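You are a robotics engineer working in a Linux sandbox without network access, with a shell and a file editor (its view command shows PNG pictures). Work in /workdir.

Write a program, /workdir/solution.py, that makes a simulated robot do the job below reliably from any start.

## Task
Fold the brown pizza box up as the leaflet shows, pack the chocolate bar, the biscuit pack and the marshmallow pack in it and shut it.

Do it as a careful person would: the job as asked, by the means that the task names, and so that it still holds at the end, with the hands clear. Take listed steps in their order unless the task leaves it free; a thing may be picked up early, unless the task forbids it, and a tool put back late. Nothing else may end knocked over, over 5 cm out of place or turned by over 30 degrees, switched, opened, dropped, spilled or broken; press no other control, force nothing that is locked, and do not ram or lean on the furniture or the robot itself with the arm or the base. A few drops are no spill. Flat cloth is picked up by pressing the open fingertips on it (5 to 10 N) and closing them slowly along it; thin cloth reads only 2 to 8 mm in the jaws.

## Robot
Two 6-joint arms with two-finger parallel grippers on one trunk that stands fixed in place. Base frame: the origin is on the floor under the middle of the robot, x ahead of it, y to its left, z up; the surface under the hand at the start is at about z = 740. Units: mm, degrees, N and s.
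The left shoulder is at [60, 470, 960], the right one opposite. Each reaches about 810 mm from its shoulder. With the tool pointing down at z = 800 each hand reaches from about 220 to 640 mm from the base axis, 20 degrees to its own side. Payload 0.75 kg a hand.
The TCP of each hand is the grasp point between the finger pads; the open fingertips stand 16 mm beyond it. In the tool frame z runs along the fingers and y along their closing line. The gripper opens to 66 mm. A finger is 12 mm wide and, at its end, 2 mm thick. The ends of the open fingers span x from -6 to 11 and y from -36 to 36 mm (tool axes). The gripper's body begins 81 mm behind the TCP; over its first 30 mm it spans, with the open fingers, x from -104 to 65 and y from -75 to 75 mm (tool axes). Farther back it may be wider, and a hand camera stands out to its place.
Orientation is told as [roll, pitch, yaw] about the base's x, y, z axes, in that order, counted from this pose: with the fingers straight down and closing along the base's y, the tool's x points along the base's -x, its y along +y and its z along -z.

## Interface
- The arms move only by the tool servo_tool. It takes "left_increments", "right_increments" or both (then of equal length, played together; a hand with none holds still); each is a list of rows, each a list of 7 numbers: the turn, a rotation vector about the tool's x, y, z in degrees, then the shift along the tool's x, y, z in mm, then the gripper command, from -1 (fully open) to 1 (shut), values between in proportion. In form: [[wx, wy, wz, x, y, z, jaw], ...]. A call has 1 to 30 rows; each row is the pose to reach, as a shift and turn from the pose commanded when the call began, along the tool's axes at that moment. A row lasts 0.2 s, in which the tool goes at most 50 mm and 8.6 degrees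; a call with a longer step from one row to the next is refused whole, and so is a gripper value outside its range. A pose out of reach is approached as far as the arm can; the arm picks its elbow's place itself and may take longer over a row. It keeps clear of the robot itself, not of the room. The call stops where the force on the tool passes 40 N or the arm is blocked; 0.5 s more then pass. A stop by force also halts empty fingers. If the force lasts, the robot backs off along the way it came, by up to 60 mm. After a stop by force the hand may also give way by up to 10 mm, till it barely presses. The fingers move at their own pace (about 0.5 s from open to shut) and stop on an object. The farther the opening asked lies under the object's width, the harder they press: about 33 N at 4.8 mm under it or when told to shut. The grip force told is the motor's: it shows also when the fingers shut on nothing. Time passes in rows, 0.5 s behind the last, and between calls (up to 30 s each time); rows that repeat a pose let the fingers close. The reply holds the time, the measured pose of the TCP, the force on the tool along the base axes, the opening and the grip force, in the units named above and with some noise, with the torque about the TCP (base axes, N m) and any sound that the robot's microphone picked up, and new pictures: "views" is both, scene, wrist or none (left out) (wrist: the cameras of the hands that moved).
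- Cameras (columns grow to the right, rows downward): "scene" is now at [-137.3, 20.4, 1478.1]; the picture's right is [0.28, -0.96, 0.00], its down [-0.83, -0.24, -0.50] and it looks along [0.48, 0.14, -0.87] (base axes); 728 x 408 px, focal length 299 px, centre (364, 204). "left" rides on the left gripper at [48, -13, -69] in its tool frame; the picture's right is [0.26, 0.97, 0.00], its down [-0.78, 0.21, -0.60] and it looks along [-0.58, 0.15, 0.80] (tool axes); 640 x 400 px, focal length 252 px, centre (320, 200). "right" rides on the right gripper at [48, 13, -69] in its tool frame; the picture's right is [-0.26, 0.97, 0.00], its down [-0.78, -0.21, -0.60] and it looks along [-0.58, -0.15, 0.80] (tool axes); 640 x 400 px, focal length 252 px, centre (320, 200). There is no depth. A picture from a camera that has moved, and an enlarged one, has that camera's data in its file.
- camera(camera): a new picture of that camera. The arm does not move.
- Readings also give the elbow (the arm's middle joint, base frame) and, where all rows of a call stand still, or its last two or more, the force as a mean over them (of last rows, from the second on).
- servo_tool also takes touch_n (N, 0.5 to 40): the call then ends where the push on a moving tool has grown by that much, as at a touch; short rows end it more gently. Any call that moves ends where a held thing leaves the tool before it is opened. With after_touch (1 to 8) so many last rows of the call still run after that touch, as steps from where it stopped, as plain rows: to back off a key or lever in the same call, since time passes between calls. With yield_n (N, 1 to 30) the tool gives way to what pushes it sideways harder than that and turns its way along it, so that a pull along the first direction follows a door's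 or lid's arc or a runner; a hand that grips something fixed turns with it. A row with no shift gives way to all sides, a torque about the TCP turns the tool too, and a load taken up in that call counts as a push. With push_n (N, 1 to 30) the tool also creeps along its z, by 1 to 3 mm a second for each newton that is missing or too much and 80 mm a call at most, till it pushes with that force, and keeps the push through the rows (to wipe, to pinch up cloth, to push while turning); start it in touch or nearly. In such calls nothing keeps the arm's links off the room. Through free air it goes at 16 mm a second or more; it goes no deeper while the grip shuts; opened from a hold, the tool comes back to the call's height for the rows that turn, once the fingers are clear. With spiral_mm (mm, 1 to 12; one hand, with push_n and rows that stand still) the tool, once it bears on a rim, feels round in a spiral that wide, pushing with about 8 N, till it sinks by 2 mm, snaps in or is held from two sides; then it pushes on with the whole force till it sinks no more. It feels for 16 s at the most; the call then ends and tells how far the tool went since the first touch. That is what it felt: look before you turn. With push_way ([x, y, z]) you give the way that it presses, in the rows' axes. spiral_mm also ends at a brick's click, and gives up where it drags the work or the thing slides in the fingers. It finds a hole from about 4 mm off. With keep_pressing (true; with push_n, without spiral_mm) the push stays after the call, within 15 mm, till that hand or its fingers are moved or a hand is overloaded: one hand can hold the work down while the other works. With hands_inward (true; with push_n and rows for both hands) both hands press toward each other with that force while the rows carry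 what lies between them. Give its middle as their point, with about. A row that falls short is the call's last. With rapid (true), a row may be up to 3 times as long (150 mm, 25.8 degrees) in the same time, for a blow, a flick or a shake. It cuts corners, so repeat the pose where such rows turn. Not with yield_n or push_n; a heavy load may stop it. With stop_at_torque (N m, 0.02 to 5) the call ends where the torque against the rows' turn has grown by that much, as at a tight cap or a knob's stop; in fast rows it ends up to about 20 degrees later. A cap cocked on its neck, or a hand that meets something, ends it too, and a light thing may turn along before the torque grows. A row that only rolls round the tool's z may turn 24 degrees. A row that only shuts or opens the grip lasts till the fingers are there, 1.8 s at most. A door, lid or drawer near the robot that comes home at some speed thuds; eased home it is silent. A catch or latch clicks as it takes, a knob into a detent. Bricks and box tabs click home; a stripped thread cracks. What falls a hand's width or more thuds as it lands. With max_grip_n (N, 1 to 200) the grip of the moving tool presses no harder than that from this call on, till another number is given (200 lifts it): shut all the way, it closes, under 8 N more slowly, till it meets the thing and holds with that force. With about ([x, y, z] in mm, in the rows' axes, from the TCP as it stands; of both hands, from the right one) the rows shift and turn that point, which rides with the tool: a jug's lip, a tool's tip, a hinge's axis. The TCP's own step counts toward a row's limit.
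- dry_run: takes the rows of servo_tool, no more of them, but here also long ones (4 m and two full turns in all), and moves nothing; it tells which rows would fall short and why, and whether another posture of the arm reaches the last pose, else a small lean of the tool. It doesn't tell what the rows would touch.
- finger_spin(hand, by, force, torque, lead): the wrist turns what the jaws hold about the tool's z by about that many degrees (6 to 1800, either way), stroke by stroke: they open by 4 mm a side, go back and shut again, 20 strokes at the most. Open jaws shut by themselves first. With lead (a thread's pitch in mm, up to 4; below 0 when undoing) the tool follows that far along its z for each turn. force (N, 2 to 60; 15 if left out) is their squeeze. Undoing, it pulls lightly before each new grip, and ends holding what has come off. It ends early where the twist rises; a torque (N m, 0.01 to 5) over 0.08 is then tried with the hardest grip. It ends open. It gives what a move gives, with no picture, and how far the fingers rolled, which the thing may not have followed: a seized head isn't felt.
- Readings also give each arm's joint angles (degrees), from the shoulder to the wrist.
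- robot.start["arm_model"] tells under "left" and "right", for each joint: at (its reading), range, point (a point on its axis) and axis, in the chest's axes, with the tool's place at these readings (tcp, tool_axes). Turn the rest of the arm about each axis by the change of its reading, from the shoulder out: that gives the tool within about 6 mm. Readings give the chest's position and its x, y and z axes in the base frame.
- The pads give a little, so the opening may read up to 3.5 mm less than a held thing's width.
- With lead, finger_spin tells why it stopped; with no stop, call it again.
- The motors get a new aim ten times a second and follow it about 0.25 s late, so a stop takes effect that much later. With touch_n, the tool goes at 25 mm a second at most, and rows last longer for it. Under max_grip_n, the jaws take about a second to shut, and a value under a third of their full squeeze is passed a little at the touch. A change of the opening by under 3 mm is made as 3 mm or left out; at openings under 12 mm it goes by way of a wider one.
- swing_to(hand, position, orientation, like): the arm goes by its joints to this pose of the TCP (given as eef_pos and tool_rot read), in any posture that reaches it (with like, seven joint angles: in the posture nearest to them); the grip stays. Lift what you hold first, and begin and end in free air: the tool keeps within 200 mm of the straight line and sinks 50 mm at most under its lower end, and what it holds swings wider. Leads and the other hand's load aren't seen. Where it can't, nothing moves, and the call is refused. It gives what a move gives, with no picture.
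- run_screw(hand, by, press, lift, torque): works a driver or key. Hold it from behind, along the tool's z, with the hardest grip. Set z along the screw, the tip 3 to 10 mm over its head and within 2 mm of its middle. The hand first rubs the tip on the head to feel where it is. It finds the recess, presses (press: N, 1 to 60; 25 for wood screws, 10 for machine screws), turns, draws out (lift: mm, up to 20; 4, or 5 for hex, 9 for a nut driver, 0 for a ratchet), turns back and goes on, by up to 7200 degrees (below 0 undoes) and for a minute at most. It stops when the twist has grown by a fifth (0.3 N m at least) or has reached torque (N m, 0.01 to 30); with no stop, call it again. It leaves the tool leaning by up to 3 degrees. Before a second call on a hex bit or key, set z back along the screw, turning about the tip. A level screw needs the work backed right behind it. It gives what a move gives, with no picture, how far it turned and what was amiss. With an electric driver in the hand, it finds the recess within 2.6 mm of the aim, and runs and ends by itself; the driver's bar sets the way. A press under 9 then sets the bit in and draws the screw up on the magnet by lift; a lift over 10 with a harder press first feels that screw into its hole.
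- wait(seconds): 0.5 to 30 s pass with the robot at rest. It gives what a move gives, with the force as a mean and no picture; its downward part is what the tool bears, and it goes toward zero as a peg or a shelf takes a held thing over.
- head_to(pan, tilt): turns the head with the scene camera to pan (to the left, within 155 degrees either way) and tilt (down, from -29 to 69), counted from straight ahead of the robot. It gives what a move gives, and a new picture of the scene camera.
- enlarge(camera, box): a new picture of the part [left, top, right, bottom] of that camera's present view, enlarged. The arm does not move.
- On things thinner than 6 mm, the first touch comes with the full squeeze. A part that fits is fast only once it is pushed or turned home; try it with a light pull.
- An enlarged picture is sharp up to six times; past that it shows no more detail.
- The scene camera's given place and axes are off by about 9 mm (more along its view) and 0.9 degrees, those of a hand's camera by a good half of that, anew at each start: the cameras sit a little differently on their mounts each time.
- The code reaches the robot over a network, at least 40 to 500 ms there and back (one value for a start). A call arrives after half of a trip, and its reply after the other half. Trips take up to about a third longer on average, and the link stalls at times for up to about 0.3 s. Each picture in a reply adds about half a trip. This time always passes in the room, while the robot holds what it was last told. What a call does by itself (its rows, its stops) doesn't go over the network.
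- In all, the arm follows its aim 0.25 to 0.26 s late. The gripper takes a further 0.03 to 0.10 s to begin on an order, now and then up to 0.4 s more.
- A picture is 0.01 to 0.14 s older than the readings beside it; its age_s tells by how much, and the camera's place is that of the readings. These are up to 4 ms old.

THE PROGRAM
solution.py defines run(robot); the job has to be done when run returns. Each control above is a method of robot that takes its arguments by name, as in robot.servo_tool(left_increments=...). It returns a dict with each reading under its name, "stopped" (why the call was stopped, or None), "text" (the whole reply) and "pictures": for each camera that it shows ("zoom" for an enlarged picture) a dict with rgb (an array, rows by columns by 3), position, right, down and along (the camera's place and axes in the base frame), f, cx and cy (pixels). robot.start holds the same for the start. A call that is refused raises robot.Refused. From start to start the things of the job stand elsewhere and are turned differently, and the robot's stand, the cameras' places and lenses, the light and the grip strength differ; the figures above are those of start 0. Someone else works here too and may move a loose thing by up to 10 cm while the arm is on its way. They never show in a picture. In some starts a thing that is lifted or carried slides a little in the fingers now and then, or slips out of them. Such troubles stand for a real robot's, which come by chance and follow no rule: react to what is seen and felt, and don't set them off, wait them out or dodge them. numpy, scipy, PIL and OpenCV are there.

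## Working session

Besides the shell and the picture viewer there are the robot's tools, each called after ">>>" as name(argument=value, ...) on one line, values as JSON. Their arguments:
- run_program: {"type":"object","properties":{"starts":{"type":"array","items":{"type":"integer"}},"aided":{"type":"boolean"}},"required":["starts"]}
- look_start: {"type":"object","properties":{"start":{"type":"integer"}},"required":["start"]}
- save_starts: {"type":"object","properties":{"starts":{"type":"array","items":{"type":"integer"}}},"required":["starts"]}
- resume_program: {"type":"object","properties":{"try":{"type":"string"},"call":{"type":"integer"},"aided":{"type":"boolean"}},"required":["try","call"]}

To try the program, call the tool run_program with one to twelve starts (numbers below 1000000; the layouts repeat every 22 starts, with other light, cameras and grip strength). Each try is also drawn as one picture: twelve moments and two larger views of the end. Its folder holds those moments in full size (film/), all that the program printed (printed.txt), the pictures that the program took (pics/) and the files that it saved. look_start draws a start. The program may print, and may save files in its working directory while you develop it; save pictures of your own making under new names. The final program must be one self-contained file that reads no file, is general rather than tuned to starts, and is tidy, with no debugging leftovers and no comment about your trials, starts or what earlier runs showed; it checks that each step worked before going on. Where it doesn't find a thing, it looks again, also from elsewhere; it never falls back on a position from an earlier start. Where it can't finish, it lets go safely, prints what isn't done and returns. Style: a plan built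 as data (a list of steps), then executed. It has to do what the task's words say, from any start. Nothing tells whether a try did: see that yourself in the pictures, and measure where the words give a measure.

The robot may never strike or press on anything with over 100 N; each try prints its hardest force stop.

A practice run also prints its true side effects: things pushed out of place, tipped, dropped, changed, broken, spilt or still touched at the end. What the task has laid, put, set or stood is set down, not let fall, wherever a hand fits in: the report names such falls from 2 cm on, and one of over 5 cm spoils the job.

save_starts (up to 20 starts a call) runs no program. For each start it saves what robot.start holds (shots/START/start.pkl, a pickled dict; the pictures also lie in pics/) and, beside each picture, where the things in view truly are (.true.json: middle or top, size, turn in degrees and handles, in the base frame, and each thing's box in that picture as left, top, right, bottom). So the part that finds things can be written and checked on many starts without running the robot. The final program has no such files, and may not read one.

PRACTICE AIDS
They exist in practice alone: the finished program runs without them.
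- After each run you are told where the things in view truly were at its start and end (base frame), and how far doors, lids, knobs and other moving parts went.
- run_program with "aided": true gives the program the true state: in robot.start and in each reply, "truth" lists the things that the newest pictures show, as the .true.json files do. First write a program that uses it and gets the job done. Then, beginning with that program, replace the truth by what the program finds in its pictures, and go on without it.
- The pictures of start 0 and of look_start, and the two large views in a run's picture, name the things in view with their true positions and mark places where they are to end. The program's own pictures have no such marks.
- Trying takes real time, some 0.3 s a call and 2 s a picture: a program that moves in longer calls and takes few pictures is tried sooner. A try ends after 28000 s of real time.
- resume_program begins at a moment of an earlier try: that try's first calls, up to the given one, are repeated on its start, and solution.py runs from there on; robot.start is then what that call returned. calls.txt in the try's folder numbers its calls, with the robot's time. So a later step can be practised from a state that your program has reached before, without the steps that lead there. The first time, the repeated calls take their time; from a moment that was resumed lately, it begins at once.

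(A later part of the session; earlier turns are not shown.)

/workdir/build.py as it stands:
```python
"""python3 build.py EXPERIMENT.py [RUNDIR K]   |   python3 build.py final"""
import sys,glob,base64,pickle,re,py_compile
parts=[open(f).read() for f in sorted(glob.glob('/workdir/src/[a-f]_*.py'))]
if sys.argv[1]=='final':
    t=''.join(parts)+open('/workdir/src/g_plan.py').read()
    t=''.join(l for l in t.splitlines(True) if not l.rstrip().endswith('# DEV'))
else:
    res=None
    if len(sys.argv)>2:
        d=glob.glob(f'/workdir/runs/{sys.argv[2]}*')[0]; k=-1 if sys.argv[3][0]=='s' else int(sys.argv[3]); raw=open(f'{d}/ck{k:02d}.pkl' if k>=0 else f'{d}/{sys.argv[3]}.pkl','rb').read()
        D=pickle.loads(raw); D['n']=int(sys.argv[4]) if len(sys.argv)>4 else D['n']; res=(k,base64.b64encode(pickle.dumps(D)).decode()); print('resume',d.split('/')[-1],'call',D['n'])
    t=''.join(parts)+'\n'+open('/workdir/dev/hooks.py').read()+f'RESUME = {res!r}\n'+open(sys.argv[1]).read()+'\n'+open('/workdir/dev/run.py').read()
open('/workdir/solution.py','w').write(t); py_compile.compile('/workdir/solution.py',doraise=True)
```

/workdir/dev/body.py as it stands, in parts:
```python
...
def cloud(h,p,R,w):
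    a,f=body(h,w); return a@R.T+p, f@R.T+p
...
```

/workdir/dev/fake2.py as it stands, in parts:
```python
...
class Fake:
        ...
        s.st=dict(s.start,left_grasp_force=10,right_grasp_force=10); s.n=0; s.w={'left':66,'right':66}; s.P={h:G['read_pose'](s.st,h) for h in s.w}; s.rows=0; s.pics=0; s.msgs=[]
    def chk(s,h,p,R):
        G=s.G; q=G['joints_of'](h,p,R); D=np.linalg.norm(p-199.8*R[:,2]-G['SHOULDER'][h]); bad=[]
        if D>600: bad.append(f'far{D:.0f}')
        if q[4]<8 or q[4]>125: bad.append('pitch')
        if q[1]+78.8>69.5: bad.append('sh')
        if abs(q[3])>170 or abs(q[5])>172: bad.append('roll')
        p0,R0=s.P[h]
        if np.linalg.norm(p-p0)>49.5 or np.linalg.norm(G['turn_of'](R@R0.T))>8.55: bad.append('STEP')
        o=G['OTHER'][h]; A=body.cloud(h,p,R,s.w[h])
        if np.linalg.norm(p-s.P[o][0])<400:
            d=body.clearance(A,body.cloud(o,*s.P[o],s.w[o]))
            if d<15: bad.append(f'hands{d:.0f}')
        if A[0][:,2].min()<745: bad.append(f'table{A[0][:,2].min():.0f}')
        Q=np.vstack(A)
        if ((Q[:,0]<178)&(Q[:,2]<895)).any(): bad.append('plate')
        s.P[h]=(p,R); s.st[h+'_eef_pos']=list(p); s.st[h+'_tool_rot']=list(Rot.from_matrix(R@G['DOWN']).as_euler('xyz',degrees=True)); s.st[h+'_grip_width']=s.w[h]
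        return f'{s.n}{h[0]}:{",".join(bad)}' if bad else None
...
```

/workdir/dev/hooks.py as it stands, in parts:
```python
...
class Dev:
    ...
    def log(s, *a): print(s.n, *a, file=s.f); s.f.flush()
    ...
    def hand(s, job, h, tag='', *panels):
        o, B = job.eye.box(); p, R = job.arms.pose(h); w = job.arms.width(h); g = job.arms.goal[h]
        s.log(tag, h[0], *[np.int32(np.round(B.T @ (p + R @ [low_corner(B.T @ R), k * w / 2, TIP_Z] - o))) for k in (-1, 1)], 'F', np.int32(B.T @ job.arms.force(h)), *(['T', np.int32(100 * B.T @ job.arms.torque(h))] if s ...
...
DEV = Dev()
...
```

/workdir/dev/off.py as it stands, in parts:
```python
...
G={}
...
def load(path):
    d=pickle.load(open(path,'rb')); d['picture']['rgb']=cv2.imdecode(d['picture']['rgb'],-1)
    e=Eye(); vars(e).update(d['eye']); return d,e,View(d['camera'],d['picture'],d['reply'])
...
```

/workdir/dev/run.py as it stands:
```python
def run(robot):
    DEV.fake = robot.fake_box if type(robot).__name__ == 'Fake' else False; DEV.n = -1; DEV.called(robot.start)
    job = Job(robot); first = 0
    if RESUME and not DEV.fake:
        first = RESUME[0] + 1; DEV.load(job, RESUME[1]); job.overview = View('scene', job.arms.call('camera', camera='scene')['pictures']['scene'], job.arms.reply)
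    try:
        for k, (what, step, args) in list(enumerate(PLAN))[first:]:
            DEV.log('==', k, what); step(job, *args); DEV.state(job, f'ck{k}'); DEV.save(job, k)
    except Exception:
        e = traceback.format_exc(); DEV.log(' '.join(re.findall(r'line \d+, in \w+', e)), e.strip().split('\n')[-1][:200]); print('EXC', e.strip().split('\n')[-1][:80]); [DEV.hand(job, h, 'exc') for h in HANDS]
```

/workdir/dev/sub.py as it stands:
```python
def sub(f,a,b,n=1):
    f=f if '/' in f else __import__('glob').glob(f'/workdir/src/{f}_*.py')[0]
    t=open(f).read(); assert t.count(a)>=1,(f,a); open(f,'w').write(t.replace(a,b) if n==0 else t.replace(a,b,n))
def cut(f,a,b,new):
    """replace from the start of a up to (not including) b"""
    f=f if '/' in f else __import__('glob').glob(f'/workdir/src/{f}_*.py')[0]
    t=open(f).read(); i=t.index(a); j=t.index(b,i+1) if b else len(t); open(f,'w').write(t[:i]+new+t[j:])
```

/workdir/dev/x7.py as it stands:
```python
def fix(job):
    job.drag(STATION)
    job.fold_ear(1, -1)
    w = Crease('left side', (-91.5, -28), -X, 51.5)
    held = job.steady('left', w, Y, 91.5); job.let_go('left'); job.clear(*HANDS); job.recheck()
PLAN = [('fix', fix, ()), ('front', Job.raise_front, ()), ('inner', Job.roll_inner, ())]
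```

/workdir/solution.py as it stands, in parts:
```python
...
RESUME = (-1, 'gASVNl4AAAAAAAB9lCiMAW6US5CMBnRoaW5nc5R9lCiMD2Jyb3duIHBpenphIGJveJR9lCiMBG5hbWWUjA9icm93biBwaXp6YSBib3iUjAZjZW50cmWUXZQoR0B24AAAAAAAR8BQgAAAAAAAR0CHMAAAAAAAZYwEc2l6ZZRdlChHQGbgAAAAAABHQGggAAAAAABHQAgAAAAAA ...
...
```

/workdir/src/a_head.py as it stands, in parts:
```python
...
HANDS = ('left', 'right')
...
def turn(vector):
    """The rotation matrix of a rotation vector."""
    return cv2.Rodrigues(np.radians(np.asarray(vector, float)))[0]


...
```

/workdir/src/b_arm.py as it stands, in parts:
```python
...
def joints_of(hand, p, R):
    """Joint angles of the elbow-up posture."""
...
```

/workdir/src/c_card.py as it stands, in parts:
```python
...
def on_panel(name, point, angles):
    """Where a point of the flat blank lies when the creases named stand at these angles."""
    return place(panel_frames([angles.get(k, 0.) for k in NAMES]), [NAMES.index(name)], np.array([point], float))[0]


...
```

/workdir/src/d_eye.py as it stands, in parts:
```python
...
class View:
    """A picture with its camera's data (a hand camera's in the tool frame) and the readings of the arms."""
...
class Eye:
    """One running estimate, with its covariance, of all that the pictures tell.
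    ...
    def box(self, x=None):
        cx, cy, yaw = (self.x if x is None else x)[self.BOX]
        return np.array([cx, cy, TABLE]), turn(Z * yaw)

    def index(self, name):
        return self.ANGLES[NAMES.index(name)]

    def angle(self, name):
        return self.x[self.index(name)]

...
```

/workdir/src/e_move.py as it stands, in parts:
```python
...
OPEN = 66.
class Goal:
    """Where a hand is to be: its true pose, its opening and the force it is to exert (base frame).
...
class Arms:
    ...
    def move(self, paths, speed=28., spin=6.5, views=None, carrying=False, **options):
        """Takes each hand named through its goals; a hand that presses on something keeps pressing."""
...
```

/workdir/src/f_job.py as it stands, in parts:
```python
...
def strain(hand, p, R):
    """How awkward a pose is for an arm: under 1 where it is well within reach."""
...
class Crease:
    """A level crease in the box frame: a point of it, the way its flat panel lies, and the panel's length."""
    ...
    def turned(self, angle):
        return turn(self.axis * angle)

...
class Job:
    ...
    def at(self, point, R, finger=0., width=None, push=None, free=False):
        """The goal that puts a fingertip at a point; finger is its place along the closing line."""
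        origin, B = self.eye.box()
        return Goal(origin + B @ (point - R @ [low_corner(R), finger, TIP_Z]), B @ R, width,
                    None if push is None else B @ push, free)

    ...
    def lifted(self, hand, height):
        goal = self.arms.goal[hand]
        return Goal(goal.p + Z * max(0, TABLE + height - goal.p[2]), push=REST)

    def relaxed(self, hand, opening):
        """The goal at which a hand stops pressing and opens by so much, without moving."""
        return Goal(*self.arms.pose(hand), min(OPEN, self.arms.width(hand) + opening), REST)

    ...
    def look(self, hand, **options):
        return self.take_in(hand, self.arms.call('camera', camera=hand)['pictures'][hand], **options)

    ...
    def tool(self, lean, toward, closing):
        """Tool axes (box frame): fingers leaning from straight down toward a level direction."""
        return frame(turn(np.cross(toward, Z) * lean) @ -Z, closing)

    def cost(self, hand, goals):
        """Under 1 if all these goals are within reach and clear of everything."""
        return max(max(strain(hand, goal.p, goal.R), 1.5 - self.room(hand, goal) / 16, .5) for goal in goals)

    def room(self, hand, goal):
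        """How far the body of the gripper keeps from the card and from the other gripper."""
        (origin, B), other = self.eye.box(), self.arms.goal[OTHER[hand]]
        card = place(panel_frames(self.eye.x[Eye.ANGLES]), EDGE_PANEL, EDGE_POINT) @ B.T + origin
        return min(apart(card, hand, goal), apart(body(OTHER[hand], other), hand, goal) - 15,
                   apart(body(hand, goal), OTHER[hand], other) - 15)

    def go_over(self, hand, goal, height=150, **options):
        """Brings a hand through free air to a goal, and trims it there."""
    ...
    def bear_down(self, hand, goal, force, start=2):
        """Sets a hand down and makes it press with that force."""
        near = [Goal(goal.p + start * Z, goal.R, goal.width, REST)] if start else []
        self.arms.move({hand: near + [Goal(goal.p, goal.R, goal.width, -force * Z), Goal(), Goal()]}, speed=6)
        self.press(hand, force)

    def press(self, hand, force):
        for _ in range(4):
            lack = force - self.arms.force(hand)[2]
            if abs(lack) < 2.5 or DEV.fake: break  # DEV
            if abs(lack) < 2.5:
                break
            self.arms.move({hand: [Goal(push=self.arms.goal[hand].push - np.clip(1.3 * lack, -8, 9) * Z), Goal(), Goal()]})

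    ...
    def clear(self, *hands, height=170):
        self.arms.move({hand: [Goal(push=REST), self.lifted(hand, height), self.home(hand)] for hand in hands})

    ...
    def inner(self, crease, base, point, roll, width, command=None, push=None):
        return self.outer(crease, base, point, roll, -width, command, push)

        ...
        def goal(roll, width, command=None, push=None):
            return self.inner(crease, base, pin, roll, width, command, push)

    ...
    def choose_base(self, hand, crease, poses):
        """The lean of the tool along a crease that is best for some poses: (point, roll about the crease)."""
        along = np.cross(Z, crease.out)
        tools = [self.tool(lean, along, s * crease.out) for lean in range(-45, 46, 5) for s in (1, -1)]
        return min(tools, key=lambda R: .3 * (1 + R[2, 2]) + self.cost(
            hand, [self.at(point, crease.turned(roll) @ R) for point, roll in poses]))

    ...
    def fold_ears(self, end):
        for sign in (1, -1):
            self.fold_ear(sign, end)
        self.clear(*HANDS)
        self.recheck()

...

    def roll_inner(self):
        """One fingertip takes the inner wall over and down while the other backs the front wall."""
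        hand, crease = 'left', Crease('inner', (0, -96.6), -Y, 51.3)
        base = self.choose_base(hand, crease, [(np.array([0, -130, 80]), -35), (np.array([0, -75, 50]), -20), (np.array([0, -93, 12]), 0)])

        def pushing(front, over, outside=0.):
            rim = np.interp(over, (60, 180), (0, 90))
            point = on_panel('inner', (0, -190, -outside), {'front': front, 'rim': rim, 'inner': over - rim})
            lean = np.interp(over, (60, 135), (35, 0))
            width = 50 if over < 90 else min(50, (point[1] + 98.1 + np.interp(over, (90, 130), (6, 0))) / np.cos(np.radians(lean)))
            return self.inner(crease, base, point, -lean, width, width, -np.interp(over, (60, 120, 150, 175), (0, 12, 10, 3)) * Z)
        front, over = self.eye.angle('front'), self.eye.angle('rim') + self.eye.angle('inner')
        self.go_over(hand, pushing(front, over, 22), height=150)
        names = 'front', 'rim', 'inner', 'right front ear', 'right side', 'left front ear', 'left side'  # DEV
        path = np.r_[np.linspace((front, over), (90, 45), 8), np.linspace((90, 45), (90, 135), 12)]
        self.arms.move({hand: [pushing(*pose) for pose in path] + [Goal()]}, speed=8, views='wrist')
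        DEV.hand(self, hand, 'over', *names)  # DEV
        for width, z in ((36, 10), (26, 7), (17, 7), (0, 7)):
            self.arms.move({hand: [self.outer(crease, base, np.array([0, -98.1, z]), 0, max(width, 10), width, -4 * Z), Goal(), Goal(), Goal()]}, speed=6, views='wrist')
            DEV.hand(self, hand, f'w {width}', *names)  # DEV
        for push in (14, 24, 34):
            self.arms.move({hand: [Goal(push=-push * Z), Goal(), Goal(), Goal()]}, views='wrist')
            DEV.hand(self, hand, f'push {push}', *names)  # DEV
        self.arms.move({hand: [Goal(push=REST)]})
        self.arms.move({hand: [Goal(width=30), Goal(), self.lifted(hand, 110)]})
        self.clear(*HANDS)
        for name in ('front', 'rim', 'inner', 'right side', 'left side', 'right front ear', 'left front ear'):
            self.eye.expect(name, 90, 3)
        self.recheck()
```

```bash
cd /workdir; ./L 054 210; ls runs/054*/pics | grep png | tail -12 | tr '\n' ' '
```

```text
145 == 0 fix
148 drag r [-32 30 2] [33 30 2] F [-2 -2 9] w 65.7 g 0.1
149 dragged [41.2 14.6 -1.7] [-9.1 2.4 0.2] [-3.1 0.4 9.9]
152 dragged box [397.5 -53. 181.4] 0.95 [396.0, -49.0, 742.0] 182.0 0 rs 86~0/86 rfe -42~0/-42 rbe 84~0/84 ls 85~0/85 lfe 84~0/84 lbe 87~0/87
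155 drag r [-31 31 2] [34 31 2] F [1 1 10] w 65.8 g 0.5
156 dragged [10.5 -2. -0.4] [-8.5 2.3 0.1] [-6.3 -3.1 14.9]
159 dragged box [398. -53.3 181.4] 0.95 [397.0, -50.0, 742.0] 182.0 0 rs 86~0/86 rfe -42~0/-42 rbe 84~0/84 ls 85~0/85 lfe 84~0/84 lbe 87~0/87
162 drag r [-32 32 2] [34 32 2] F [3 2 9] w 65.7 g 0.9
163 dragged [10. -1.7 -0.4] [-7.2 3.1 0.3] [-8.2 -5.6 14.2]
166 dragged box [399.6 -52.7 181.3] 0.94 [398.0, -49.0, 742.0] 182.0 0 rs 86~0/86 rfe -42~0/-42 rbe 84~0/84 ls 85~0/85 lfe 84~0/84 lbe 87~0/87
168 steady r [94 26 29] [92 26 30] F [-1 -3 4] w 1.8 g 31.8 rs 85.9
172 half l [106 -84 32] [50 -84 33] F [2 -5 1] w 55.8 g 0.1 rfe 118.3 rs 86.3
174 full l [93 -62 32] [65 -62 32] F [3 -6 1] w 27.2 g 0.2 rfe 151.2 rs 86.5
178 left l [107 -128 103] [65 -128 103] F [0 1 -2] w 42.4 g 0.0 rfe 84.2 rs 91.6
181 steady l [-91 -25 32] [-90 -25 32] F [-3 3 7] w 1.8 g 31.8 ls 91.1
184 ck0 box [400.1 -57.2 180.7] 0.94 [398.0, -54.0, 742.0] 181.0 0 rs 92~0/92 rfe 84~0/84 rbe 84~0/84 ls 92~0/92 lfe 84~0/84 lbe 87~0/87
184 == 1 front
184 hold [0. -0.6 -0.8] [0. -0.8 0.6] 44.36954808052351
189 hold r [35 126 0] [-31 126 0] F [-4 -5 22] w 65.7 g 0.0
190 rest 0 l [-1 -143 21] [-1 -208 21] F [0 0 2] w 65.7 g 0.1 inner 0.0
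195 seat -2.3 -36 l [3 -143 2] [2 -209 0] F [-4 4 20] w 65.7 g 0.1 inner 0.0
196 closed 59.2 l [3 -144 2] [3 -206 0] F [-1 2 22] w 62.8 g 9.3 inner 0.0
198 rolled 49.0 l [3 -145 4] [4 -187 36] F [9 -12 25] w 53.6 g 9.5 inner 32.1
199 rest 10 l [0 -143 23] [0 -208 22] F [-3 5 -3] w 65.7 g 0.0 inner 10.4
202 seat 0.0 -35 l [0 -144 2] [2 -210 1] F [-2 3 20] w 65.8 g 0.3 inner 10.4
203 closed 58.6 l [0 -145 2] [3 -200 1] F [-5 4 19] w 55.2 g 12.0 inner 10.5
204 STOP stopped in row 18 (left hand): the held thing left the tool; the commanded pose is now the measured one
206 rolled 56.0 l [-3 -153 6] [-4 -185 29] F [1 -8 20] w 39.6 g 0.0 inner 21.5
207 rest 22 l [2 -143 25] [3 -208 24] F [-3 5 -2] w 65.7 g 0.0 inner 21.5
208 pinched l [-1 -152 43] [-1 -154 43] F [2 -5 2] w 2.0 g 32.3 inner 70.6
209 up l [0 -82 95] [0 -84 95] F [5 -11 1] w 2.0 g 31.7 front 90.5 rim -1.7 inner 17.5 rfe 90.0 rs 89.2
210 left l [2 -50 135] [2 -98 135] F [4 -6 1] w 47.8 g 0.0 front 48.6 rim 0.3 inner 35.5 rfe 86.4 rs 89.2
210 ck1 box [399.9 -57.7 180.4] 0.91 [399.0, -56.0, 742.0] 180.0 0 front 50~8/49 inner 32~8/36 rs 92~0/89 rfe 84~0/86 rbe 84~0/84 ls 92~0/89 lfe 84~0/86 lbe 87~0/87
210 == 2 inner
212 over l [4 -64 26] [4 -98 27] F [2 -3 2] w 33.5 g 1.0 front 88.1 rim 9.7 inner 131.0 rfe 89.5 rs 89.4 lfe 89.5 ls 89.4
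213 w 36 l [4 -60 10] [3 -97 10] F [3 -3 1] w 36.8 g 5.4 front 84.3 rim 6.1 inner 123.9 rfe 89.2 rs 89.5 lfe 89.2 ls 89.5
214 w 26 l [4 -61 10] [4 -97 10] F [-6 11 5] w 36.0 g 29.7 front 84.4 rim 3.5 inner 126.4 rfe 89.2 rs 89.5 lfe 89.2 ls 89.5
215 w 17 l [5 -61 10] [5 -97 10] F [-9 17 2] w 36.1 g 30.0 front 84.3 rim 3.2 inner 126.4 rfe 89.2 rs 89.5 lfe 89.2 ls 89.5
216 w 0 l [7 -62 10] [7 -98 10] F [-8 15 0] w 36.3 g 30.8 front 84.3 rim 3.1 inner 126.5 rfe 89.2 rs 89.6 lfe 89.2 ls 89.6
217 push 14 l [8 -62 10] [8 -98 10] F [-10 18 6] w 36.1 g 30.1 front 84.3 rim 3.1 inner 126.6 rfe 89.2 rs 89.6 lfe 89.2 ls 89.6
218 push 24 l [8 -62 10] [7 -98 9] F [-10 18 9] w 36.0 g 29.5 front 84.6 rim 3.1 inner 127.3 rfe 89.3 rs 89.7 lfe 89.3 ls 89.7
219 push 34 l [9 -64 6] [8 -98 5] F [-8 15 13] w 34.5 g 31.1 front 86.3 rim 3.1 inner 131.0 rfe 89.4 rs 89.9 lfe 89.4 ls 89.9
221 STOP stopped in row 6 (left hand): the force on the tool passed its limit at 40 N (the readings are from after the stop); the
221 line 1091, in run line 1026, in roll_inner line 542, in move <run_path>.Stopped: a move was stopped: stopped in row 6 (left hand): the force on the tool passed its limit at 40 N (the readings are from after
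221 exc l [21 -71 33] [21 -106 35] F [1 -2 -3] w 34.7 g 27.7
221 exc r [44 116 1] [-22 114 2] F [1 1 6] w 65.7 g 0.1
260_left.png 260_right.png 261_left.png 261_right.png 263_left.png 263_right.png 264_left.png 264_right.png 265_left.png 265_right.png 266_left.png 266_right.png 
```

```bash
cd /workdir
cat > /tmp/ed.py <<'E'
import sys; sys.path.insert(0,'/workdir/dev')
from sub import *
cut('f','''        def pushing(front, over, outside=0.):''','''        self.clear(*HANDS)
        for name in ('front', 'rim',''','''        def pushing(front, over, outside=0., squeeze=0.):
            rim = np.interp(over, (60, 130, 180), (0, 10, 60))
            point = on_panel('inner', (0, -193, -outside), {'front': front, 'rim': rim, 'inner': over - rim})
            lean = min(35, .8 * (180 - over))
            width = 52 if over < 90 else min(52, (point[1] + 98.1 + np.interp(over, (90, 130), (4, 0))) / np.cos(np.radians(lean)))
            return self.inner(crease, base, point, -lean, width, max(0, width - squeeze), -np.interp(over, (60, 120, 150, 175), (0, 8, 6, 3)) * Z)
        front, over = self.eye.angle('front'), self.eye.angle('rim') + self.eye.angle('inner')
        self.go_over(hand, pushing(front, over, 22), height=150)
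        names = 'front', 'rim', 'inner', 'right front ear', 'right side', 'left front ear', 'left side'  # DEV
        path = np.r_[np.linspace((front, over), (90, 45), 8), np.linspace((90, 45), (90, 130), 12)]
        self.arms.move({hand: [pushing(*pose) for pose in path] + [Goal()]}, speed=8, views='wrist')
        DEV.hand(self, hand, 'over', *names)  # DEV
        for a, b in ((130, 155), (155, 170), (170, 180)):
            self.arms.move({hand: [pushing(90, over, 0, np.interp(over, (130, 165, 180), (0, 4, 10))) for over in np.linspace(a, b, 5)] + [Goal(), Goal(), Goal()]}, speed=6, views='wrist')
            DEV.hand(self, hand, f'over {b}', *names)  # DEV
        for push in (14, 24, 34, 44):
            self.arms.move({hand: [Goal(push=-push * Z), Goal(), Goal(), Goal()]}, views='wrist')
            DEV.hand(self, hand, f'push {push}', *names)  # DEV
        self.arms.move({hand: [self.relaxed(hand, 0), Goal(width=OPEN), Goal(), Goal(), self.lifted(hand, 110)]})
''')
E
python3 /tmp/ed.py; python3 build.py dev/x7.py 054 1
```

```text
resume 054_start14 call 210
```

>>> resume_program(try="054_start14", call=210, aided=true)

```text
start 14: the program ran to its end; ended at 559 s after 15 calls; force stops 0; side effects: none; picture: runs/055_start14/film.png
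truly, at the start (base frame, mm): brown pizza box middle [388.0, -53.0, 741.0], turned -176.0 degrees; chocolate bar middle [351.0, 333.0, 748.0], turned -100.0 degrees; brown pizza box inside top [388.0, -54.0, 743.0], turned -176.0 degrees; biscuit pack middle [461.0, 275.0, 751.0], turned -115.0 degrees; marshmallow pack middle [577.0, 292.0, 751.0], turned 71.0 degrees; brown pizza box right side middle [271.0, -61.0, 741.0], turned to 0.0 degrees (shut 90.0, open 0.0); brown pizza box right back ear middle [280.0, -183.0, 741.0], turned to 0.0 degrees (shut 90.0, open 0.0); brown pizza box right front ear middle [262.0, 61.0, 741.0], turned to -0.0 degrees (shut 90.0, open 0.0); brown pizza box front wall middle [379.0, 69.0, 741.0], turned to -0.0 degrees (shut 90.0, open 0.0); brown pizza box back wall middle [397.0, -174.0, 741.0], turned to -0.0 degrees (shut 90.0, open 0.0); brown pizza box wall top middle [376.0, 98.0, 741.0], turned to -0.0 degrees (shut 90.0, open 0.0); brown pizza box inner wall middle [374.0, 127.0, 741.0], turned to 0.0 degrees (shut 90.0, open 0.0); brown pizza box left side middle [505.0, -44.0, 741.0], turned to 0.0 degrees (shut 90.0, open 0.0); brown pizza box right lid wing middle [299.0, -303.0, 741.0], turned to 0.0 degrees (shut 90.0, open 0.0); brown pizza box left back ear middle [514.0, -165.0, 741.0], turned to 0.0 degrees (shut 90.0, open 0.0); brown pizza box left front ear middle [495.0, 78.0, 741.0], turned to -0.0 degrees (shut 90.0, open 0.0)
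truly, at the end (base frame, mm): brown pizza box middle [397.0, -54.0, 742.0], turned -179.0 degrees; chocolate bar middle [351.0, 333.0, 748.0], turned -100.0 degrees; brown pizza box inside top [397.0, -56.0, 743.0], turned -179.0 degrees; biscuit pack middle [461.0, 275.0, 751.0], turned -115.0 degrees; marshmallow pack middle [577.0, 292.0, 751.0], turned 71.0 degrees; brown pizza box right lid wing middle [295.0, -299.0, 742.0], turned to 0.3 degrees (shut 90.0, open 0.0); brown pizza box lid flap middle [405.0, -406.0, 742.0], turned to 0.2 degrees (shut 90.0, open 0.0); brown pizza box lid middle [402.0, -293.0, 741.0], turned to 0.0 degrees (shut 90.0, open 0.0); brown pizza box right back ear middle [336.0, -151.0, 767.0], turned to 84.1 degrees (shut 90.0, open 0.0); brown pizza box wall top middle [394.0, 74.0, 785.0], turned to 32.6 degrees (shut 90.0, open 0.0); brown pizza box left lid wing middle [509.0, -294.0, 742.0], turned to 0.4 degrees (shut 90.0, open 0.0); brown pizza box back wall middle [400.0, -176.0, 742.0], turned to -0.0 degrees (shut 90.0, open 0.0); brown pizza box inner wall middle [395.0, 51.0, 796.0], turned to 77.1 degrees (shut 90.0, open 0.0); brown pizza box left back ear middle [462.0, -147.0, 767.0], turned to 87.1 degrees (shut 90.0, open 0.0); brown pizza box front wall middle [394.0, 58.0, 762.0], turned to 52.1 degrees (shut 90.0, open 0.0); brown pizza box right front ear middle [333.0, 39.0, 767.0], turned to 87.7 degrees (shut 90.0, open 0.0)
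truly, parts that move: brown pizza box right side turns from 90 (shut) to 0 (open) degrees: 0 at the start, 0 to 91.6 on the way, 90.4 at the end; brown pizza box right back ear turns from 90 (shut) to 0 (open) degrees: 0 at the start, 0 to 84.2 on the way, 84.1 at the end; brown pizza box right front ear turns from 90 (shut) to 0 (open) degrees: -0 at the start, -41.9 to 151.2 on the way, 87.7 at the end; brown pizza box front wall turns from 90 (shut) to 0 (open) degrees: -0 at the start, -0.1 to 90.6 on the way, 52.1 at the end; brown pizza box back wall turns from 90 (shut) to 0 (open) degrees: -0 at the start, -0 to 0.7 on the way, -0 at the end; brown pizza box wall top turns from 90 (shut) to 0 (open) degrees: -0 at the start, -1.7 to 59.4 on the way, 32.6 at the end; brown pizza box inner wall turns from 90 (shut) to 0 (open) degrees: 0 at the start, 0 to 135.8 on the way, 77.1 at the end; brown pizza box left side turns from 90 (shut) to 0 (open) degrees: 0 at the start, 0 to 91.8 on the way, 90.4 at the end
```

```bash
cd /workdir; ./L 055 210; ls runs/055*/pics | grep png | tail -12 | tr '\n' ' '
```

```text
211 == 2 inner
213 over l [0 -66 35] [0 -99 11] F [0 0 3] w 40.6 g 1.6 front 86.3 rim 11.6 inner 124.3 rfe 86.4 rs 89.3 lfe 89.4 ls 89.3
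214 STOP stopped in row 8 (left hand): the held thing left the tool; the commanded pose is now the measured one
215 over 155 l [2 -75 25] [2 -96 17] F [-3 5 -1] w 22.4 g 2.6 front 90.4 rim 19.2 inner 135.8 rfe 86.4 rs 89.9 lfe 90.0 ls 89.9
216 over 170 l [2 -83 21] [2 -96 20] F [1 -1 -1] w 12.3 g 17.8 front 90.6 rim 45.3 inner 126.7 rfe 86.4 rs 90.2 lfe 90.0 ls 90.2
217 over 180 l [1 -87 20] [1 -95 19] F [3 -3 -1] w 8.1 g 31.9 front 90.5 rim 58.3 inner 121.1 rfe 86.4 rs 90.4 lfe 89.9 ls 90.4
218 push 14 l [1 -88 18] [1 -96 18] F [-2 4 7] w 8.1 g 32.0 front 90.5 rim 58.9 inner 120.6 rfe 86.4 rs 90.4 lfe 89.9 ls 90.4
219 push 24 l [1 -88 18] [1 -96 18] F [-4 6 15] w 8.1 g 32.0 front 90.5 rim 58.9 inner 120.5 rfe 86.4 rs 90.4 lfe 89.9 ls 90.4
220 push 34 l [1 -88 18] [1 -96 18] F [-1 2 17] w 8.1 g 32.2 front 90.5 rim 59.1 inner 120.4 rfe 86.4 rs 90.4 lfe 89.9 ls 90.4
221 push 44 l [1 -88 18] [1 -96 18] F [0 2 26] w 8.1 g 32.6 front 90.5 rim 59.4 inner 120.1 rfe 86.4 rs 90.4 lfe 89.9 ls 90.4
225 ck2 box [398.5 -57.8 181. ] 0.9 [397.0, -54.0, 742.0] 181.0 0 front 52~0/52 rim 33~0/33 inner 77~0/77 rs 90~0/90 rfe 88~0/88 rbe 84~0/84 ls 90~0/90 lfe 88~0/88 lbe 87~0/87
264_right.png 265_left.png 265_right.png 266_left.png 266_right.png 267_left.png 267_right.png 268_left.png 268_right.png 269_left.png 269_right.png 274_zoom.png 
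```

```bash
cd /workdir
cat > /tmp/ed.py <<'E'
import sys; sys.path.insert(0,'/workdir/dev')
from sub import *
sub('f','''        base = self.choose_base(hand, crease, [(np.array([0, -130, 80]), -35), (np.array([0, -75, 50]), -20), (np.array([0, -93, 12]), 0)])
''','''        tools = [self.tool(25, -X, s * Y) for s in (1, -1)]
        base = min(tools, key=lambda R: self.cost(hand, [self.at(np.array([40, -130, 80]), crease.turned(-35) @ R), self.at(np.array([40, -93, 12]), R)]))
        DEV.log('base', base[:, 0])  # DEV
''')
sub('f',"point = on_panel('inner', (0, -193, -outside)","point = on_panel('inner', (40, -193, -outside)")
cut('f','''        for push in (14, 24, 34, 44):''','''        self.arms.move({hand: [self.relaxed(hand, 0), Goal(width=OPEN)''','''        top = np.array([-45, -88, 55.])
        tools = [self.tool(lean, -Y, s * X) for lean in (25, 30, 35, 40) for s in (1, -1)]
        R = min(tools, key=lambda R: 1 + R[2, 2] + self.cost('right', [self.at(top, R)]))
        DEV.log('top', R[:, 2], R[:, 0], self.room('right', self.at(top, R)), strain('right', self.at(top, R).p, self.at(top, R).R))  # DEV
        self.go_over('right', self.at(top + 20 * Z, R, width=0), height=110, views='wrist')
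        self.bear_down('right', self.at(top, R), 15)
        DEV.look(self, hand); DEV.hand(self, 'right', 'top', *names)  # DEV
        for force in (24, 32):
            self.press('right', force)
            DEV.look(self, hand); DEV.hand(self, 'right', 'top', *names)  # DEV
        for width in (13, 0, 13, 0):
            self.arms.move({hand: [Goal(width=width)] + [Goal()] * 5}, views='wrist')
            DEV.hand(self, hand, f'w {width}', *names); DEV.hand(self, 'right')  # DEV
        self.arms.move({'right': [self.relaxed('right', 0), self.lifted('right', 110)]})
''')
E
python3 /tmp/ed.py; python3 build.py dev/x7.py 054 1; python3 dev/fake2.py 14; tail -5 tmp/log.txt | cut -c1-200; grep -E 'base|top \[' tmp/log.txt
```

```text
resume 054_start14 call 210
EXC AttributeError: 'NoneType' object has no attribute 'project'
start 14 calls 8 pics 0 s 29 1r:plate 2r:plate 3r:plate 4r:plate 4
2 drag r [33 30  3] [-33  30   3] F [0 0 0] w 66.0 g 10
6 dragged [ 408.  -55. -179.] [ 0. -0.  0.] [ 0.2 -0.1  0.1]
8 line 1103, in run line 1090, in fix line 774, in drag line 747, in recheck line 658, in look_from_head AttributeError: 'NoneType' object has no attribute 'project'
8 exc l [  43 -336  227] [  42 -402  228] F [0 0 0] w 66.0 g 10
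8 exc r [108 376 294] [125 312 294] F [0 0 0] w 66.0 g 10
```

```bash
cd /workdir; cat > /tmp/ed.py <<'E'
import sys; sys.path.insert(0,'/workdir/dev')
from sub import *
sub('dev/run.py',"    if RESUME and not DEV.fake:","    if RESUME:")
sub('dev/run.py',"job.overview = View(","DEV.fake and type(robot).resume(robot, job); job.overview = View(")
sub('dev/fake2.py',"    def chk(s,h,p,R):","""    def resume(s,job):
        for h in s.w: s.P[h]=job.arms.sent[h]=(job.arms.goal[h].p,job.arms.goal[h].R); s.w[h]=job.arms.goal[h].width
        job.eye.x[:30]=0
    def chk(s,h,p,R):""")
E
python3 /tmp/ed.py; python3 build.py dev/x7.py 054 1; python3 dev/fake2.py 14; tail -2 tmp/log.txt | cut -c1-200; grep -E 'base|top \[' tmp/log.txt
```

```text
resume 054_start14 call 210
start 14 calls 20 pics 14 s 36 2l:pitch 3l:pitch 4l:pitch 5l:pitch 18l:hands4 19l:hands2 19r:hands4 7
226  r [-44 -88  55] [-46 -88  55] F [0 0 0] w 2 g 10
230 ck2 box [399.9 -57.7 180.4] 0.91 [399.0, -56.0, 742.0] 180.0 0 front 90~3/49 rim 90~3/0 inner 90~3/36 rs 90~3/89 rfe 90~3/86 rbe 84~0/84 ls 90~3/89 lfe 90~3/86 lbe 87~0/87
211 base [-0.9  0.   0.4]
217 top [ 0.  -0.5 -0.9] [ 0.  -0.9  0.5] 5.390815760472108 0.5248882111718856
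```

```bash
cd /workdir; cat > /tmp/ed.py <<'E'
import sys; sys.path.insert(0,'/workdir/dev')
from sub import *
cut('f','''        tools = [self.tool(25, -X, s * Y) for s in (1, -1)]''','''        def pushing(front''','''        closing = min((Y, -Y), key=lambda y: self.cost(hand, [self.at(np.array([50, -93, 12]), self.tool(25, -X, y))]))

''')
sub('f',"point = on_panel('inner', (40, -193, -outside)","point = on_panel('inner', (50, -193, -outside)")
sub('f',"return self.inner(crease, base, point, -lean, width,","return self.inner(crease, self.tool(25 - lean * 25 / 35, -X, closing), point, -lean, width,")
sub('f',"top = np.array([-45, -88, 55.])","top = np.array([-60, -88, 55.])")
E
python3 /tmp/ed.py; python3 build.py dev/x7.py 054 1; python3 dev/fake2.py 14; grep -E 'base|top \[' tmp/log.txt
```

```text
resume 054_start14 call 210
start 14 calls 20 pics 14 s 36 3l:roll 4l:roll 5l:roll 3
217 top [ 0.  -0.6 -0.8] [ 0.  -0.8  0.6] 17.3527763641422 0.4954035548967038
```

```bash
cd /workdir; cat > /tmp/ed.py <<'E'
import sys; sys.path.insert(0,'/workdir/dev')
from sub import *
cut('f','''        closing = min((Y, -Y)''','''        def pushing(front''','''
''')
sub('f',"def pushing(front, over, outside=0., squeeze=0.):","def pushing(front, over, outside=0., squeeze=0., y=None):")
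sub('f',"-X, closing), point","-X, closing if y is None else y), point")
sub('f',"        front, over = self.eye.angle('front'), self.eye.angle('rim')","""        closing = min((Y, -Y), key=lambda y: self.cost(hand, [pushing(90, over, y=y) for over in (45, 130, 180)]))
        DEV.log('base', closing, [[np.int32(joints_of(hand, g.p, g.R)) for g in [pushing(90, over, y=y) for over in (45, 130, 180)]] for y in (Y, -Y)])  # DEV
        front, over = self.eye.angle('front'), self.eye.angle('rim')""")
E
python3 /tmp/ed.py; python3 build.py dev/x7.py 054 1; python3 dev/fake2.py 14; grep -E 'base|top \[' tmp/log.txt | sed 's/array//g; s/dtype=int32//g; s/  */ /g'
```

```text
resume 054_start14 call 210
start 14 calls 19 pics 14 s 30  
211 base [-0. -1. -0.] [[([-47, -48, 91, -49, 30, 172], ), ([ -48, -41, 89, -58, 26, -178], ), ([-64, -36, 75, 32, 45, 92], )], [([-47, -48, 90, -49, 30, -7], ), ([-47, -41, 88, -57, 26, 0], ), ([-64, -36, 74, 32, 45, -86], )]]
216 top [ 0. -0.6 -0.8] [ 0. -0.8 0.6] 1.0888441787167693 0.4954035548967038
```

>>> resume_program(try="054_start14", call=210, aided=true)

```text
start 14: the program ran to its end; ended at 576 s after 25 calls; force stops 0; side effects: none; picture: runs/056_start14/film.png
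truly, at the start (base frame, mm): brown pizza box middle [388.0, -53.0, 741.0], turned -176.0 degrees; chocolate bar middle [351.0, 333.0, 748.0], turned -100.0 degrees; brown pizza box inside top [388.0, -54.0, 743.0], turned -176.0 degrees; biscuit pack middle [461.0, 275.0, 751.0], turned -115.0 degrees; marshmallow pack middle [577.0, 292.0, 751.0], turned 71.0 degrees; brown pizza box right side middle [271.0, -61.0, 741.0], turned to 0.0 degrees (shut 90.0, open 0.0); brown pizza box right back ear middle [280.0, -183.0, 741.0], turned to 0.0 degrees (shut 90.0, open 0.0); brown pizza box right front ear middle [262.0, 61.0, 741.0], turned to -0.0 degrees (shut 90.0, open 0.0); brown pizza box front wall middle [379.0, 69.0, 741.0], turned to -0.0 degrees (shut 90.0, open 0.0); brown pizza box back wall middle [397.0, -174.0, 741.0], turned to -0.0 degrees (shut 90.0, open 0.0); brown pizza box wall top middle [376.0, 98.0, 741.0], turned to -0.0 degrees (shut 90.0, open 0.0); brown pizza box inner wall middle [374.0, 127.0, 741.0], turned to 0.0 degrees (shut 90.0, open 0.0); brown pizza box left side middle [505.0, -44.0, 741.0], turned to 0.0 degrees (shut 90.0, open 0.0); brown pizza box right lid wing middle [299.0, -303.0, 741.0], turned to 0.0 degrees (shut 90.0, open 0.0); brown pizza box left back ear middle [514.0, -165.0, 741.0], turned to 0.0 degrees (shut 90.0, open 0.0); brown pizza box left front ear middle [495.0, 78.0, 741.0], turned to -0.0 degrees (shut 90.0, open 0.0)
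truly, at the end (base frame, mm): brown pizza box middle [405.0, -53.0, 742.0], turned -180.0 degrees; chocolate bar middle [351.0, 333.0, 748.0], turned -100.0 degrees; brown pizza box inside top [405.0, -54.0, 743.0], turned -180.0 degrees; biscuit pack middle [461.0, 275.0, 751.0], turned -115.0 degrees; marshmallow pack middle [577.0, 292.0, 751.0], turned 71.0 degrees; brown pizza box right lid wing middle [300.0, -296.0, 742.0], turned to 0.3 degrees (shut 90.0, open 0.0); brown pizza box lid flap middle [408.0, -404.0, 742.0], turned to 0.2 degrees (shut 90.0, open 0.0); brown pizza box lid middle [407.0, -292.0, 741.0], turned to 0.1 degrees (shut 90.0, open 0.0); brown pizza box right back ear middle [343.0, -149.0, 767.0], turned to 83.8 degrees (shut 90.0, open 0.0); brown pizza box left lid wing middle [514.0, -295.0, 742.0], turned to 0.4 degrees (shut 90.0, open 0.0); brown pizza box wall top middle [404.0, 75.0, 785.0], turned to 34.3 degrees (shut 90.0, open 0.0); brown pizza box back wall middle [406.0, -175.0, 742.0], turned to -0.1 degrees (shut 90.0, open 0.0); brown pizza box inner wall middle [404.0, 51.0, 796.0], turned to 77.5 degrees (shut 90.0, open 0.0); brown pizza box left back ear middle [469.0, -152.0, 766.0], turned to 77.2 degrees (shut 90.0, open 0.0); brown pizza box front wall middle [404.0, 60.0, 762.0], turned to 52.2 degrees (shut 90.0, open 0.0); brown pizza box right front ear middle [342.0, 41.0, 767.0], turned to 87.8 degrees (shut 90.0, open 0.0)
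truly, parts that move: brown pizza box right side turns from 90 (shut) to 0 (open) degrees: 0 at the start, 0 to 90.6 on the way, 90.6 at the end; brown pizza box right back ear turns from 90 (shut) to 0 (open) degrees: 0 at the start, 0 to 84.1 on the way, 83.8 at the end; brown pizza box right front ear turns from 90 (shut) to 0 (open) degrees: -0 at the start, -0 to 90 on the way, 87.8 at the end; brown pizza box front wall turns from 90 (shut) to 0 (open) degrees: -0 at the start, -0 to 90.6 on the way, 52.2 at the end; brown pizza box back wall turns from 90 (shut) to 0 (open) degrees: -0 at the start, -0.4 to 0.3 on the way, -0.1 at the end; brown pizza box wall top turns from 90 (shut) to 0 (open) degrees: -0 at the start, -0 to 60.1 on the way, 34.3 at the end; brown pizza box inner wall turns from 90 (shut) to 0 (open) degrees: 0 at the start, 0 to 135.6 on the way, 77.5 at the end; brown pizza box left side turns from 90 (shut) to 0 (open) degrees: 0 at the start, 0 to 91.8 on the way, 91.8 at the end
```

```bash
cd /workdir; ./L 056 170 | grep -v base; ls runs/056*/pics | grep png | tail -12 | tr '\n' ' '
```

```text
211 == 2 inner
213 over l [50 -66 35] [50 -99 12] F [0 0 2] w 40.6 g 0.7 front 86.1 rim 11.5 inner 123.6 rfe 89.3 rs 89.4 lfe 89.3 ls 89.2
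214 STOP stopped in row 8 (left hand): the held thing left the tool; the commanded pose is now the measured one
215 over 155 l [58 -74 24] [57 -95 16] F [2 0 1] w 22.4 g 3.4 front 90.4 rim 19.6 inner 135.6 rfe 89.9 rs 89.8 lfe 89.9 ls 89.2
216 over 170 l [57 -82 19] [57 -95 17] F [2 0 0] w 12.6 g 17.0 front 90.6 rim 44.6 inner 127.0 rfe 90.0 rs 90.2 lfe 90.0 ls 89.2
217 over 180 l [56 -86 17] [56 -95 16] F [2 -1 -1] w 8.1 g 31.9 front 90.6 rim 57.3 inner 122.0 rfe 90.0 rs 90.4 lfe 90.0 ls 89.2
217 top [0. -0.6 -0.8] [0. -0.8 0.6] 1.0888441787167693 0.4954035548967038
222 top r [-60 -85 51] [-60 -85 51] F [-2 -2 15] w 0.0 g 23.8 front 90.5 rim 59.1 inner 120.4 rfe 90.0 rs 90.5 lfe 90.0 ls 90.5
224 top r [-60 -85 50] [-60 -85 50] F [-3 -4 22] w 0.0 g 23.8 front 90.5 rim 59.3 inner 120.1 rfe 90.0 rs 90.5 lfe 90.0 ls 90.5
227 top r [-60 -83 49] [-60 -83 49] F [-8 -7 31] w 0.0 g 23.6 front 90.5 rim 60.1 inner 119.4 rfe 90.0 rs 90.5 lfe 90.0 ls 90.5
228 w 13 l [51 -87 16] [51 -100 16] F [-1 0 0] w 12.7 g 1.0 front 90.1 rim 56.5 inner 117.4 rfe 89.7 rs 90.5 lfe 89.7 ls 91.8
228 r [-43 -61 0] [-43 -61 0] F [2 0 12] w 0.0 g 23.4
229 w 0 l [52 -90 16] [51 -98 16] F [1 -2 0] w 8.1 g 32.4 front 90.5 rim 58.1 inner 121.3 rfe 90.0 rs 90.5 lfe 89.9 ls 91.8
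229 r [-42 -61 0] [-42 -61 0] F [0 0 10] w 0.0 g 23.5
230 w 13 l [52 -87 16] [52 -100 16] F [0 0 0] w 13.3 g 0.7 front 90.4 rim 54.8 inner 120.2 rfe 89.9 rs 90.5 lfe 89.9 ls 91.8
230 r [-42 -61 0] [-42 -61 0] F [0 0 11] w 0.0 g 24.1
231 w 0 l [52 -90 16] [52 -98 16] F [0 0 0] w 8.1 g 32.1 front 90.6 rim 57.6 inner 121.7 rfe 90.0 rs 90.6 lfe 90.0 ls 91.8
231 r [-43 -61 0] [-43 -61 0] F [1 0 11] w 0.0 g 23.7
235 ck2 box [406.5 -56.8 180.2] 0.9 [405.0, -53.0, 742.0] 180.0 0 front 52~0/52 rim 34~0/34 inner 78~0/78 rs 91~0/91 rfe 88~0/88 rbe 84~0/84 ls 92~0/92 lfe 89~0/89 lbe 77
272_left.png 274_left.png 277_left.png 278_left.png 278_right.png 279_left.png 279_right.png 280_left.png 280_right.png 281_left.png 281_right.png 286_zoom.png 
```

```bash
cd /workdir
cat > /tmp/s.py <<'E'
import sys,itertools; sys.path.insert(0,'/workdir/dev')
from off import *
class R0: start=pickle.load(open('/workdir/shots/14/start.pkl','rb'))
G['DEV'].fake=True
job=Job(R0); job.eye.x[Eye.BOX]=(405,-55,181)
for k in ('front','rim','inner','right side','left side','right front ear','left front ear','right back ear','left back ear'): job.eye.x[job.eye.index(k)]=90
out=[]
for xl,ll,s in itertools.product((-65,-45,45,65),(0,8,15,25),(1,-1)):
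    gl=job.at(np.array([xl,-93,15.]),job.tool(ll,-X,s*Y)); job.arms.goal['left']=gl; sl=strain('left',gl.p,gl.R)
    if sl>.9: continue
    best=[]
    for lean,az,t in itertools.product((15,22,30,38),(0,20,40,55),(1,-1)):
        tw=turn(Z*az)@-X; g=job.at(np.array([-65*np.sign(xl),-90,56.]),job.tool(lean,tw,t*tw))
        best.append((round(max(strain('right',g.p,g.R),1.5-job.room('right',g)/30),2),round(strain('right',g.p,g.R),2),round(job.room('right',g)),lean,az,t))
    out.append((min(best),xl,ll,s,round(sl,2)))
for o in sorted(out)[:12]: print(o)
E
python3 /tmp/s.py | sed 's/np.float64//g'
```

```text
(((0.25), (0.24), 37, 38, 20, -1), -45, 8, -1, (0.74))
(((0.36), (0.36), 42, 38, 0, -1), -65, 15, -1, (0.68))
(((0.63), (0.36), 26, 38, 0, -1), -45, 15, -1, (0.56))
(((1.18), (1.18), 11, 15, 40, 1), 45, 25, 1, (0.24))
(((1.18), (1.18), 12, 15, 40, 1), 65, 15, 1, (0.18))
(((1.19), (0.36), 9, 38, 0, -1), -65, 25, -1, (0.53))
(((1.44), (0.36), 2, 38, 0, -1), -65, 15, 1, (0.65))
(((1.44), (1.18), 2, 15, 40, 1), 65, 8, 1, (0.22))
(((1.46), (0.36), 1, 38, 0, -1), -65, 25, 1, (0.51))
(((1.53), (0.36), -1, 38, 0, -1), -65, 8, 1, (0.89))
(((1.64), (1.18), -4, 15, 40, 1), 45, 15, 1, (0.2))
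(((1.67), (1.18), -5, 15, 40, 1), 65, 0, 1, (0.33))
```

```bash
cd /workdir; cat > /tmp/ed.py <<'E'
import sys; sys.path.insert(0,'/workdir/dev')
from sub import *
cut('f','''    def roll_inner(self):''','''        self.arms.move({hand: [self.relaxed(hand, 0), Goal(width=OPEN)''','''    def roll_inner(self):
        """One fingertip takes the inner wall over and down while the other backs the front wall."""
        hand, crease, base = 'left', Crease('inner', (0, -96.6), -Y, 51.3), self.tool(13, -X, -Y)

        def pushing(front, over, outside=0., squeeze=0.):
            rim = np.interp(over, (60, 130, 180), (0, 10, 60))
            point = on_panel('inner', (-55, -193, -outside), {'front': front, 'rim': rim, 'inner': over - rim})
            lean = min(35, .8 * (180 - over))
            width = 52 if over < 90 else min(52, (point[1] + 98.1 + np.interp(over, (90, 130), (4, 0))) / np.cos(np.radians(lean)))
            return self.inner(crease, base, point, -lean, width, max(0, width - squeeze), -np.interp(over, (60, 120, 150, 175), (0, 8, 6, 3)) * Z)
        front, over = self.eye.angle('front'), self.eye.angle('rim') + self.eye.angle('inner')
        self.go_over(hand, pushing(front, over, 22), height=150)
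        names = 'front', 'rim', 'inner', 'right front ear', 'right side', 'left front ear', 'left side'  # DEV
        path = np.r_[np.linspace((front, over), (90, 45), 8), np.linspace((90, 45), (90, 130), 12)]
        self.arms.move({hand: [pushing(*pose) for pose in path] + [Goal()]}, speed=8)
        DEV.hand(self, hand, 'over', *names)  # DEV
        self.arms.move({hand: [pushing(90, over, 0, np.interp(over, (130, 165, 180), (0, 4, 10))) for over in np.linspace(130, 180, 14)] + [Goal(), Goal(), Goal()]}, speed=6, views='wrist')
        DEV.hand(self, hand, 'shut', *names)  # DEV
        top, R = np.array([65, -91.5, 56.]), self.tool(38, -X, X)
        self.go_over('right', self.at(top + 20 * Z, R, width=0), height=110, views='wrist')
        self.arms.move({hand: [Goal(width=12.5)] + [Goal()] * 3})
        self.bear_down('right', self.at(top, R), 12)
        DEV.look(self, hand); DEV.hand(self, 'right', 'top', *names)  # DEV
        for force in (20, 27, 33):
            self.press('right', force)
            DEV.look(self, hand); DEV.hand(self, 'right', 'top', *names)  # DEV
        for width in (0, 12.5, 0, 12.5):
            self.arms.move({hand: [Goal(width=width)] + [Goal()] * 5}, views='wrist')
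            DEV.hand(self, hand, f'w {width}', *names); DEV.hand(self, 'right')  # DEV
        self.arms.move({'right': [self.relaxed('right', 0), self.lifted('right', 110)]})
''')
E
python3 /tmp/ed.py; python3 build.py dev/x7.py 054 1; python3 dev/fake2.py 14
```

```text
resume 054_start14 call 210
start 14 calls 20 pics 12 s 34 5r:hands6 5l:hands6 6l:hands6 6r:hands14 4
```

```bash
cd /workdir; cat dev/body.py; grep -E "top|shut" tmp/log.txt | cut -c1-100
```

```text
import numpy as np
from scipy.spatial import cKDTree
def _box(lo,hi,s=12):
    g=[np.linspace(a,b,max(2,int((b-a)/s)+1)) for a,b in zip(lo,hi)]
    P=np.stack(np.meshgrid(*g),-1).reshape(-1,3)
    return P[((P==lo)|(P==hi)).any(1)]
def body(h,w):
    sg=-1 if h=='left' else 1
    P=[_box([-32,-75,-115],[28,75,-81]),_box([-30,-28,-225],[32,28,-115]),_box([-108,-24,-150],[-60,24,-98]),_box([-62,-12,-150],[-30,12,-125]),_box([30,sg*13-10,-90],[66,sg*13+10,-62])]
    F=[]
    for s in (-1,1):
        for d in np.arange(0,98,6.):
            t=min(2+d*.36,25); x0=-4-min(d*.33,22); x1=8+min(d*.42,27)
            for x in np.linspace(x0,x1,2+int(d/20)):
                for y in (0,t): F.append([x,s*(w/2+y),16-d])
    return np.vstack(P),np.array(F)
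def cloud(h,p,R,w):
    a,f=body(h,w); return a@R.T+p, f@R.T+p
def clearance(A,Bc):
    return cKDTree(np.vstack(A)).query(np.vstack(Bc))[0].min()
214 shut l [-55 -93  17] [-55 -95  17] F [0 0 0] w 2 g 10 front 48.6 rim 0.3 inner 35.5 rfe 86.4 rs 
219 top r [ 64 -91  57] [ 66 -91  55] F [0 0 0] w 2 g 10 front 48.6 rim 0.3 inner 35.5 rfe 86.4 rs 8
220 top r [ 64 -91  57] [ 66 -91  55] F [0 0 0] w 2 g 10 front 48.6 rim 0.3 inner 35.5 rfe 86.4 rs 8
221 top r [ 64 -91  57] [ 66 -91  55] F [0 0 0] w 2 g 10 front 48.6 rim 0.3 inner 35.5 rfe 86.4 rs 8
222 top r [ 64 -91  57] [ 66 -91  55] F [0 0 0] w 2 g 10 front 48.6 rim 0.3 inner 35.5 rfe 86.4 rs 8
```

```bash
cd /workdir; cat > /tmp/s.py <<'E'
import sys,itertools; sys.path.insert(0,'/workdir/dev')
from off import *
import body as bd
from scipy.spatial import cKDTree
class R0: start=pickle.load(open('/workdir/shots/14/start.pkl','rb'))
G['DEV'].fake=True
job=Job(R0); job.eye.x[Eye.BOX]=(405,-55,181); o,B=job.eye.box()
gl=job.at(np.array([-55,-93,15.]),job.tool(13,-X,-Y)); job.arms.goal['left']=gl
for dz in (0,20,54):
  g=job.at(np.array([65,-91,56.+dz]),job.tool(38,-X,X))
  A=np.vstack(bd.cloud('left',gl.p,gl.R,8)); C=np.vstack(bd.cloud('right',g.p,g.R,2)); d,i=cKDTree(A).query(C); k=d.argmin()
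  print(job.room('right',g),d.min(),(A[i[k]]-o)@B,(C[k]-o)@B, B.T@gl.R[:,0], B.T@g.R[:,0])
E
python3 /tmp/s.py
```

```text
40.16155788567724 51.345968002357125 [ 16.2 -90.   79.1] [ 62.9 -85.5  58.2] [ 1.   0.  -0.2] [0. 1. 0.]
27.84832837916406 46.12125846166673 [ 19.4 -90.   92.8] [ 62.9 -85.5  78.2] [ 1.   0.  -0.2] [0. 1. 0.]
31.21638826818186 41.06383891570548 [ 22.5 -90.  106.4] [ 62.9 -85.5 112.2] [ 1.   0.  -0.2] [0. 1. 0.]
```

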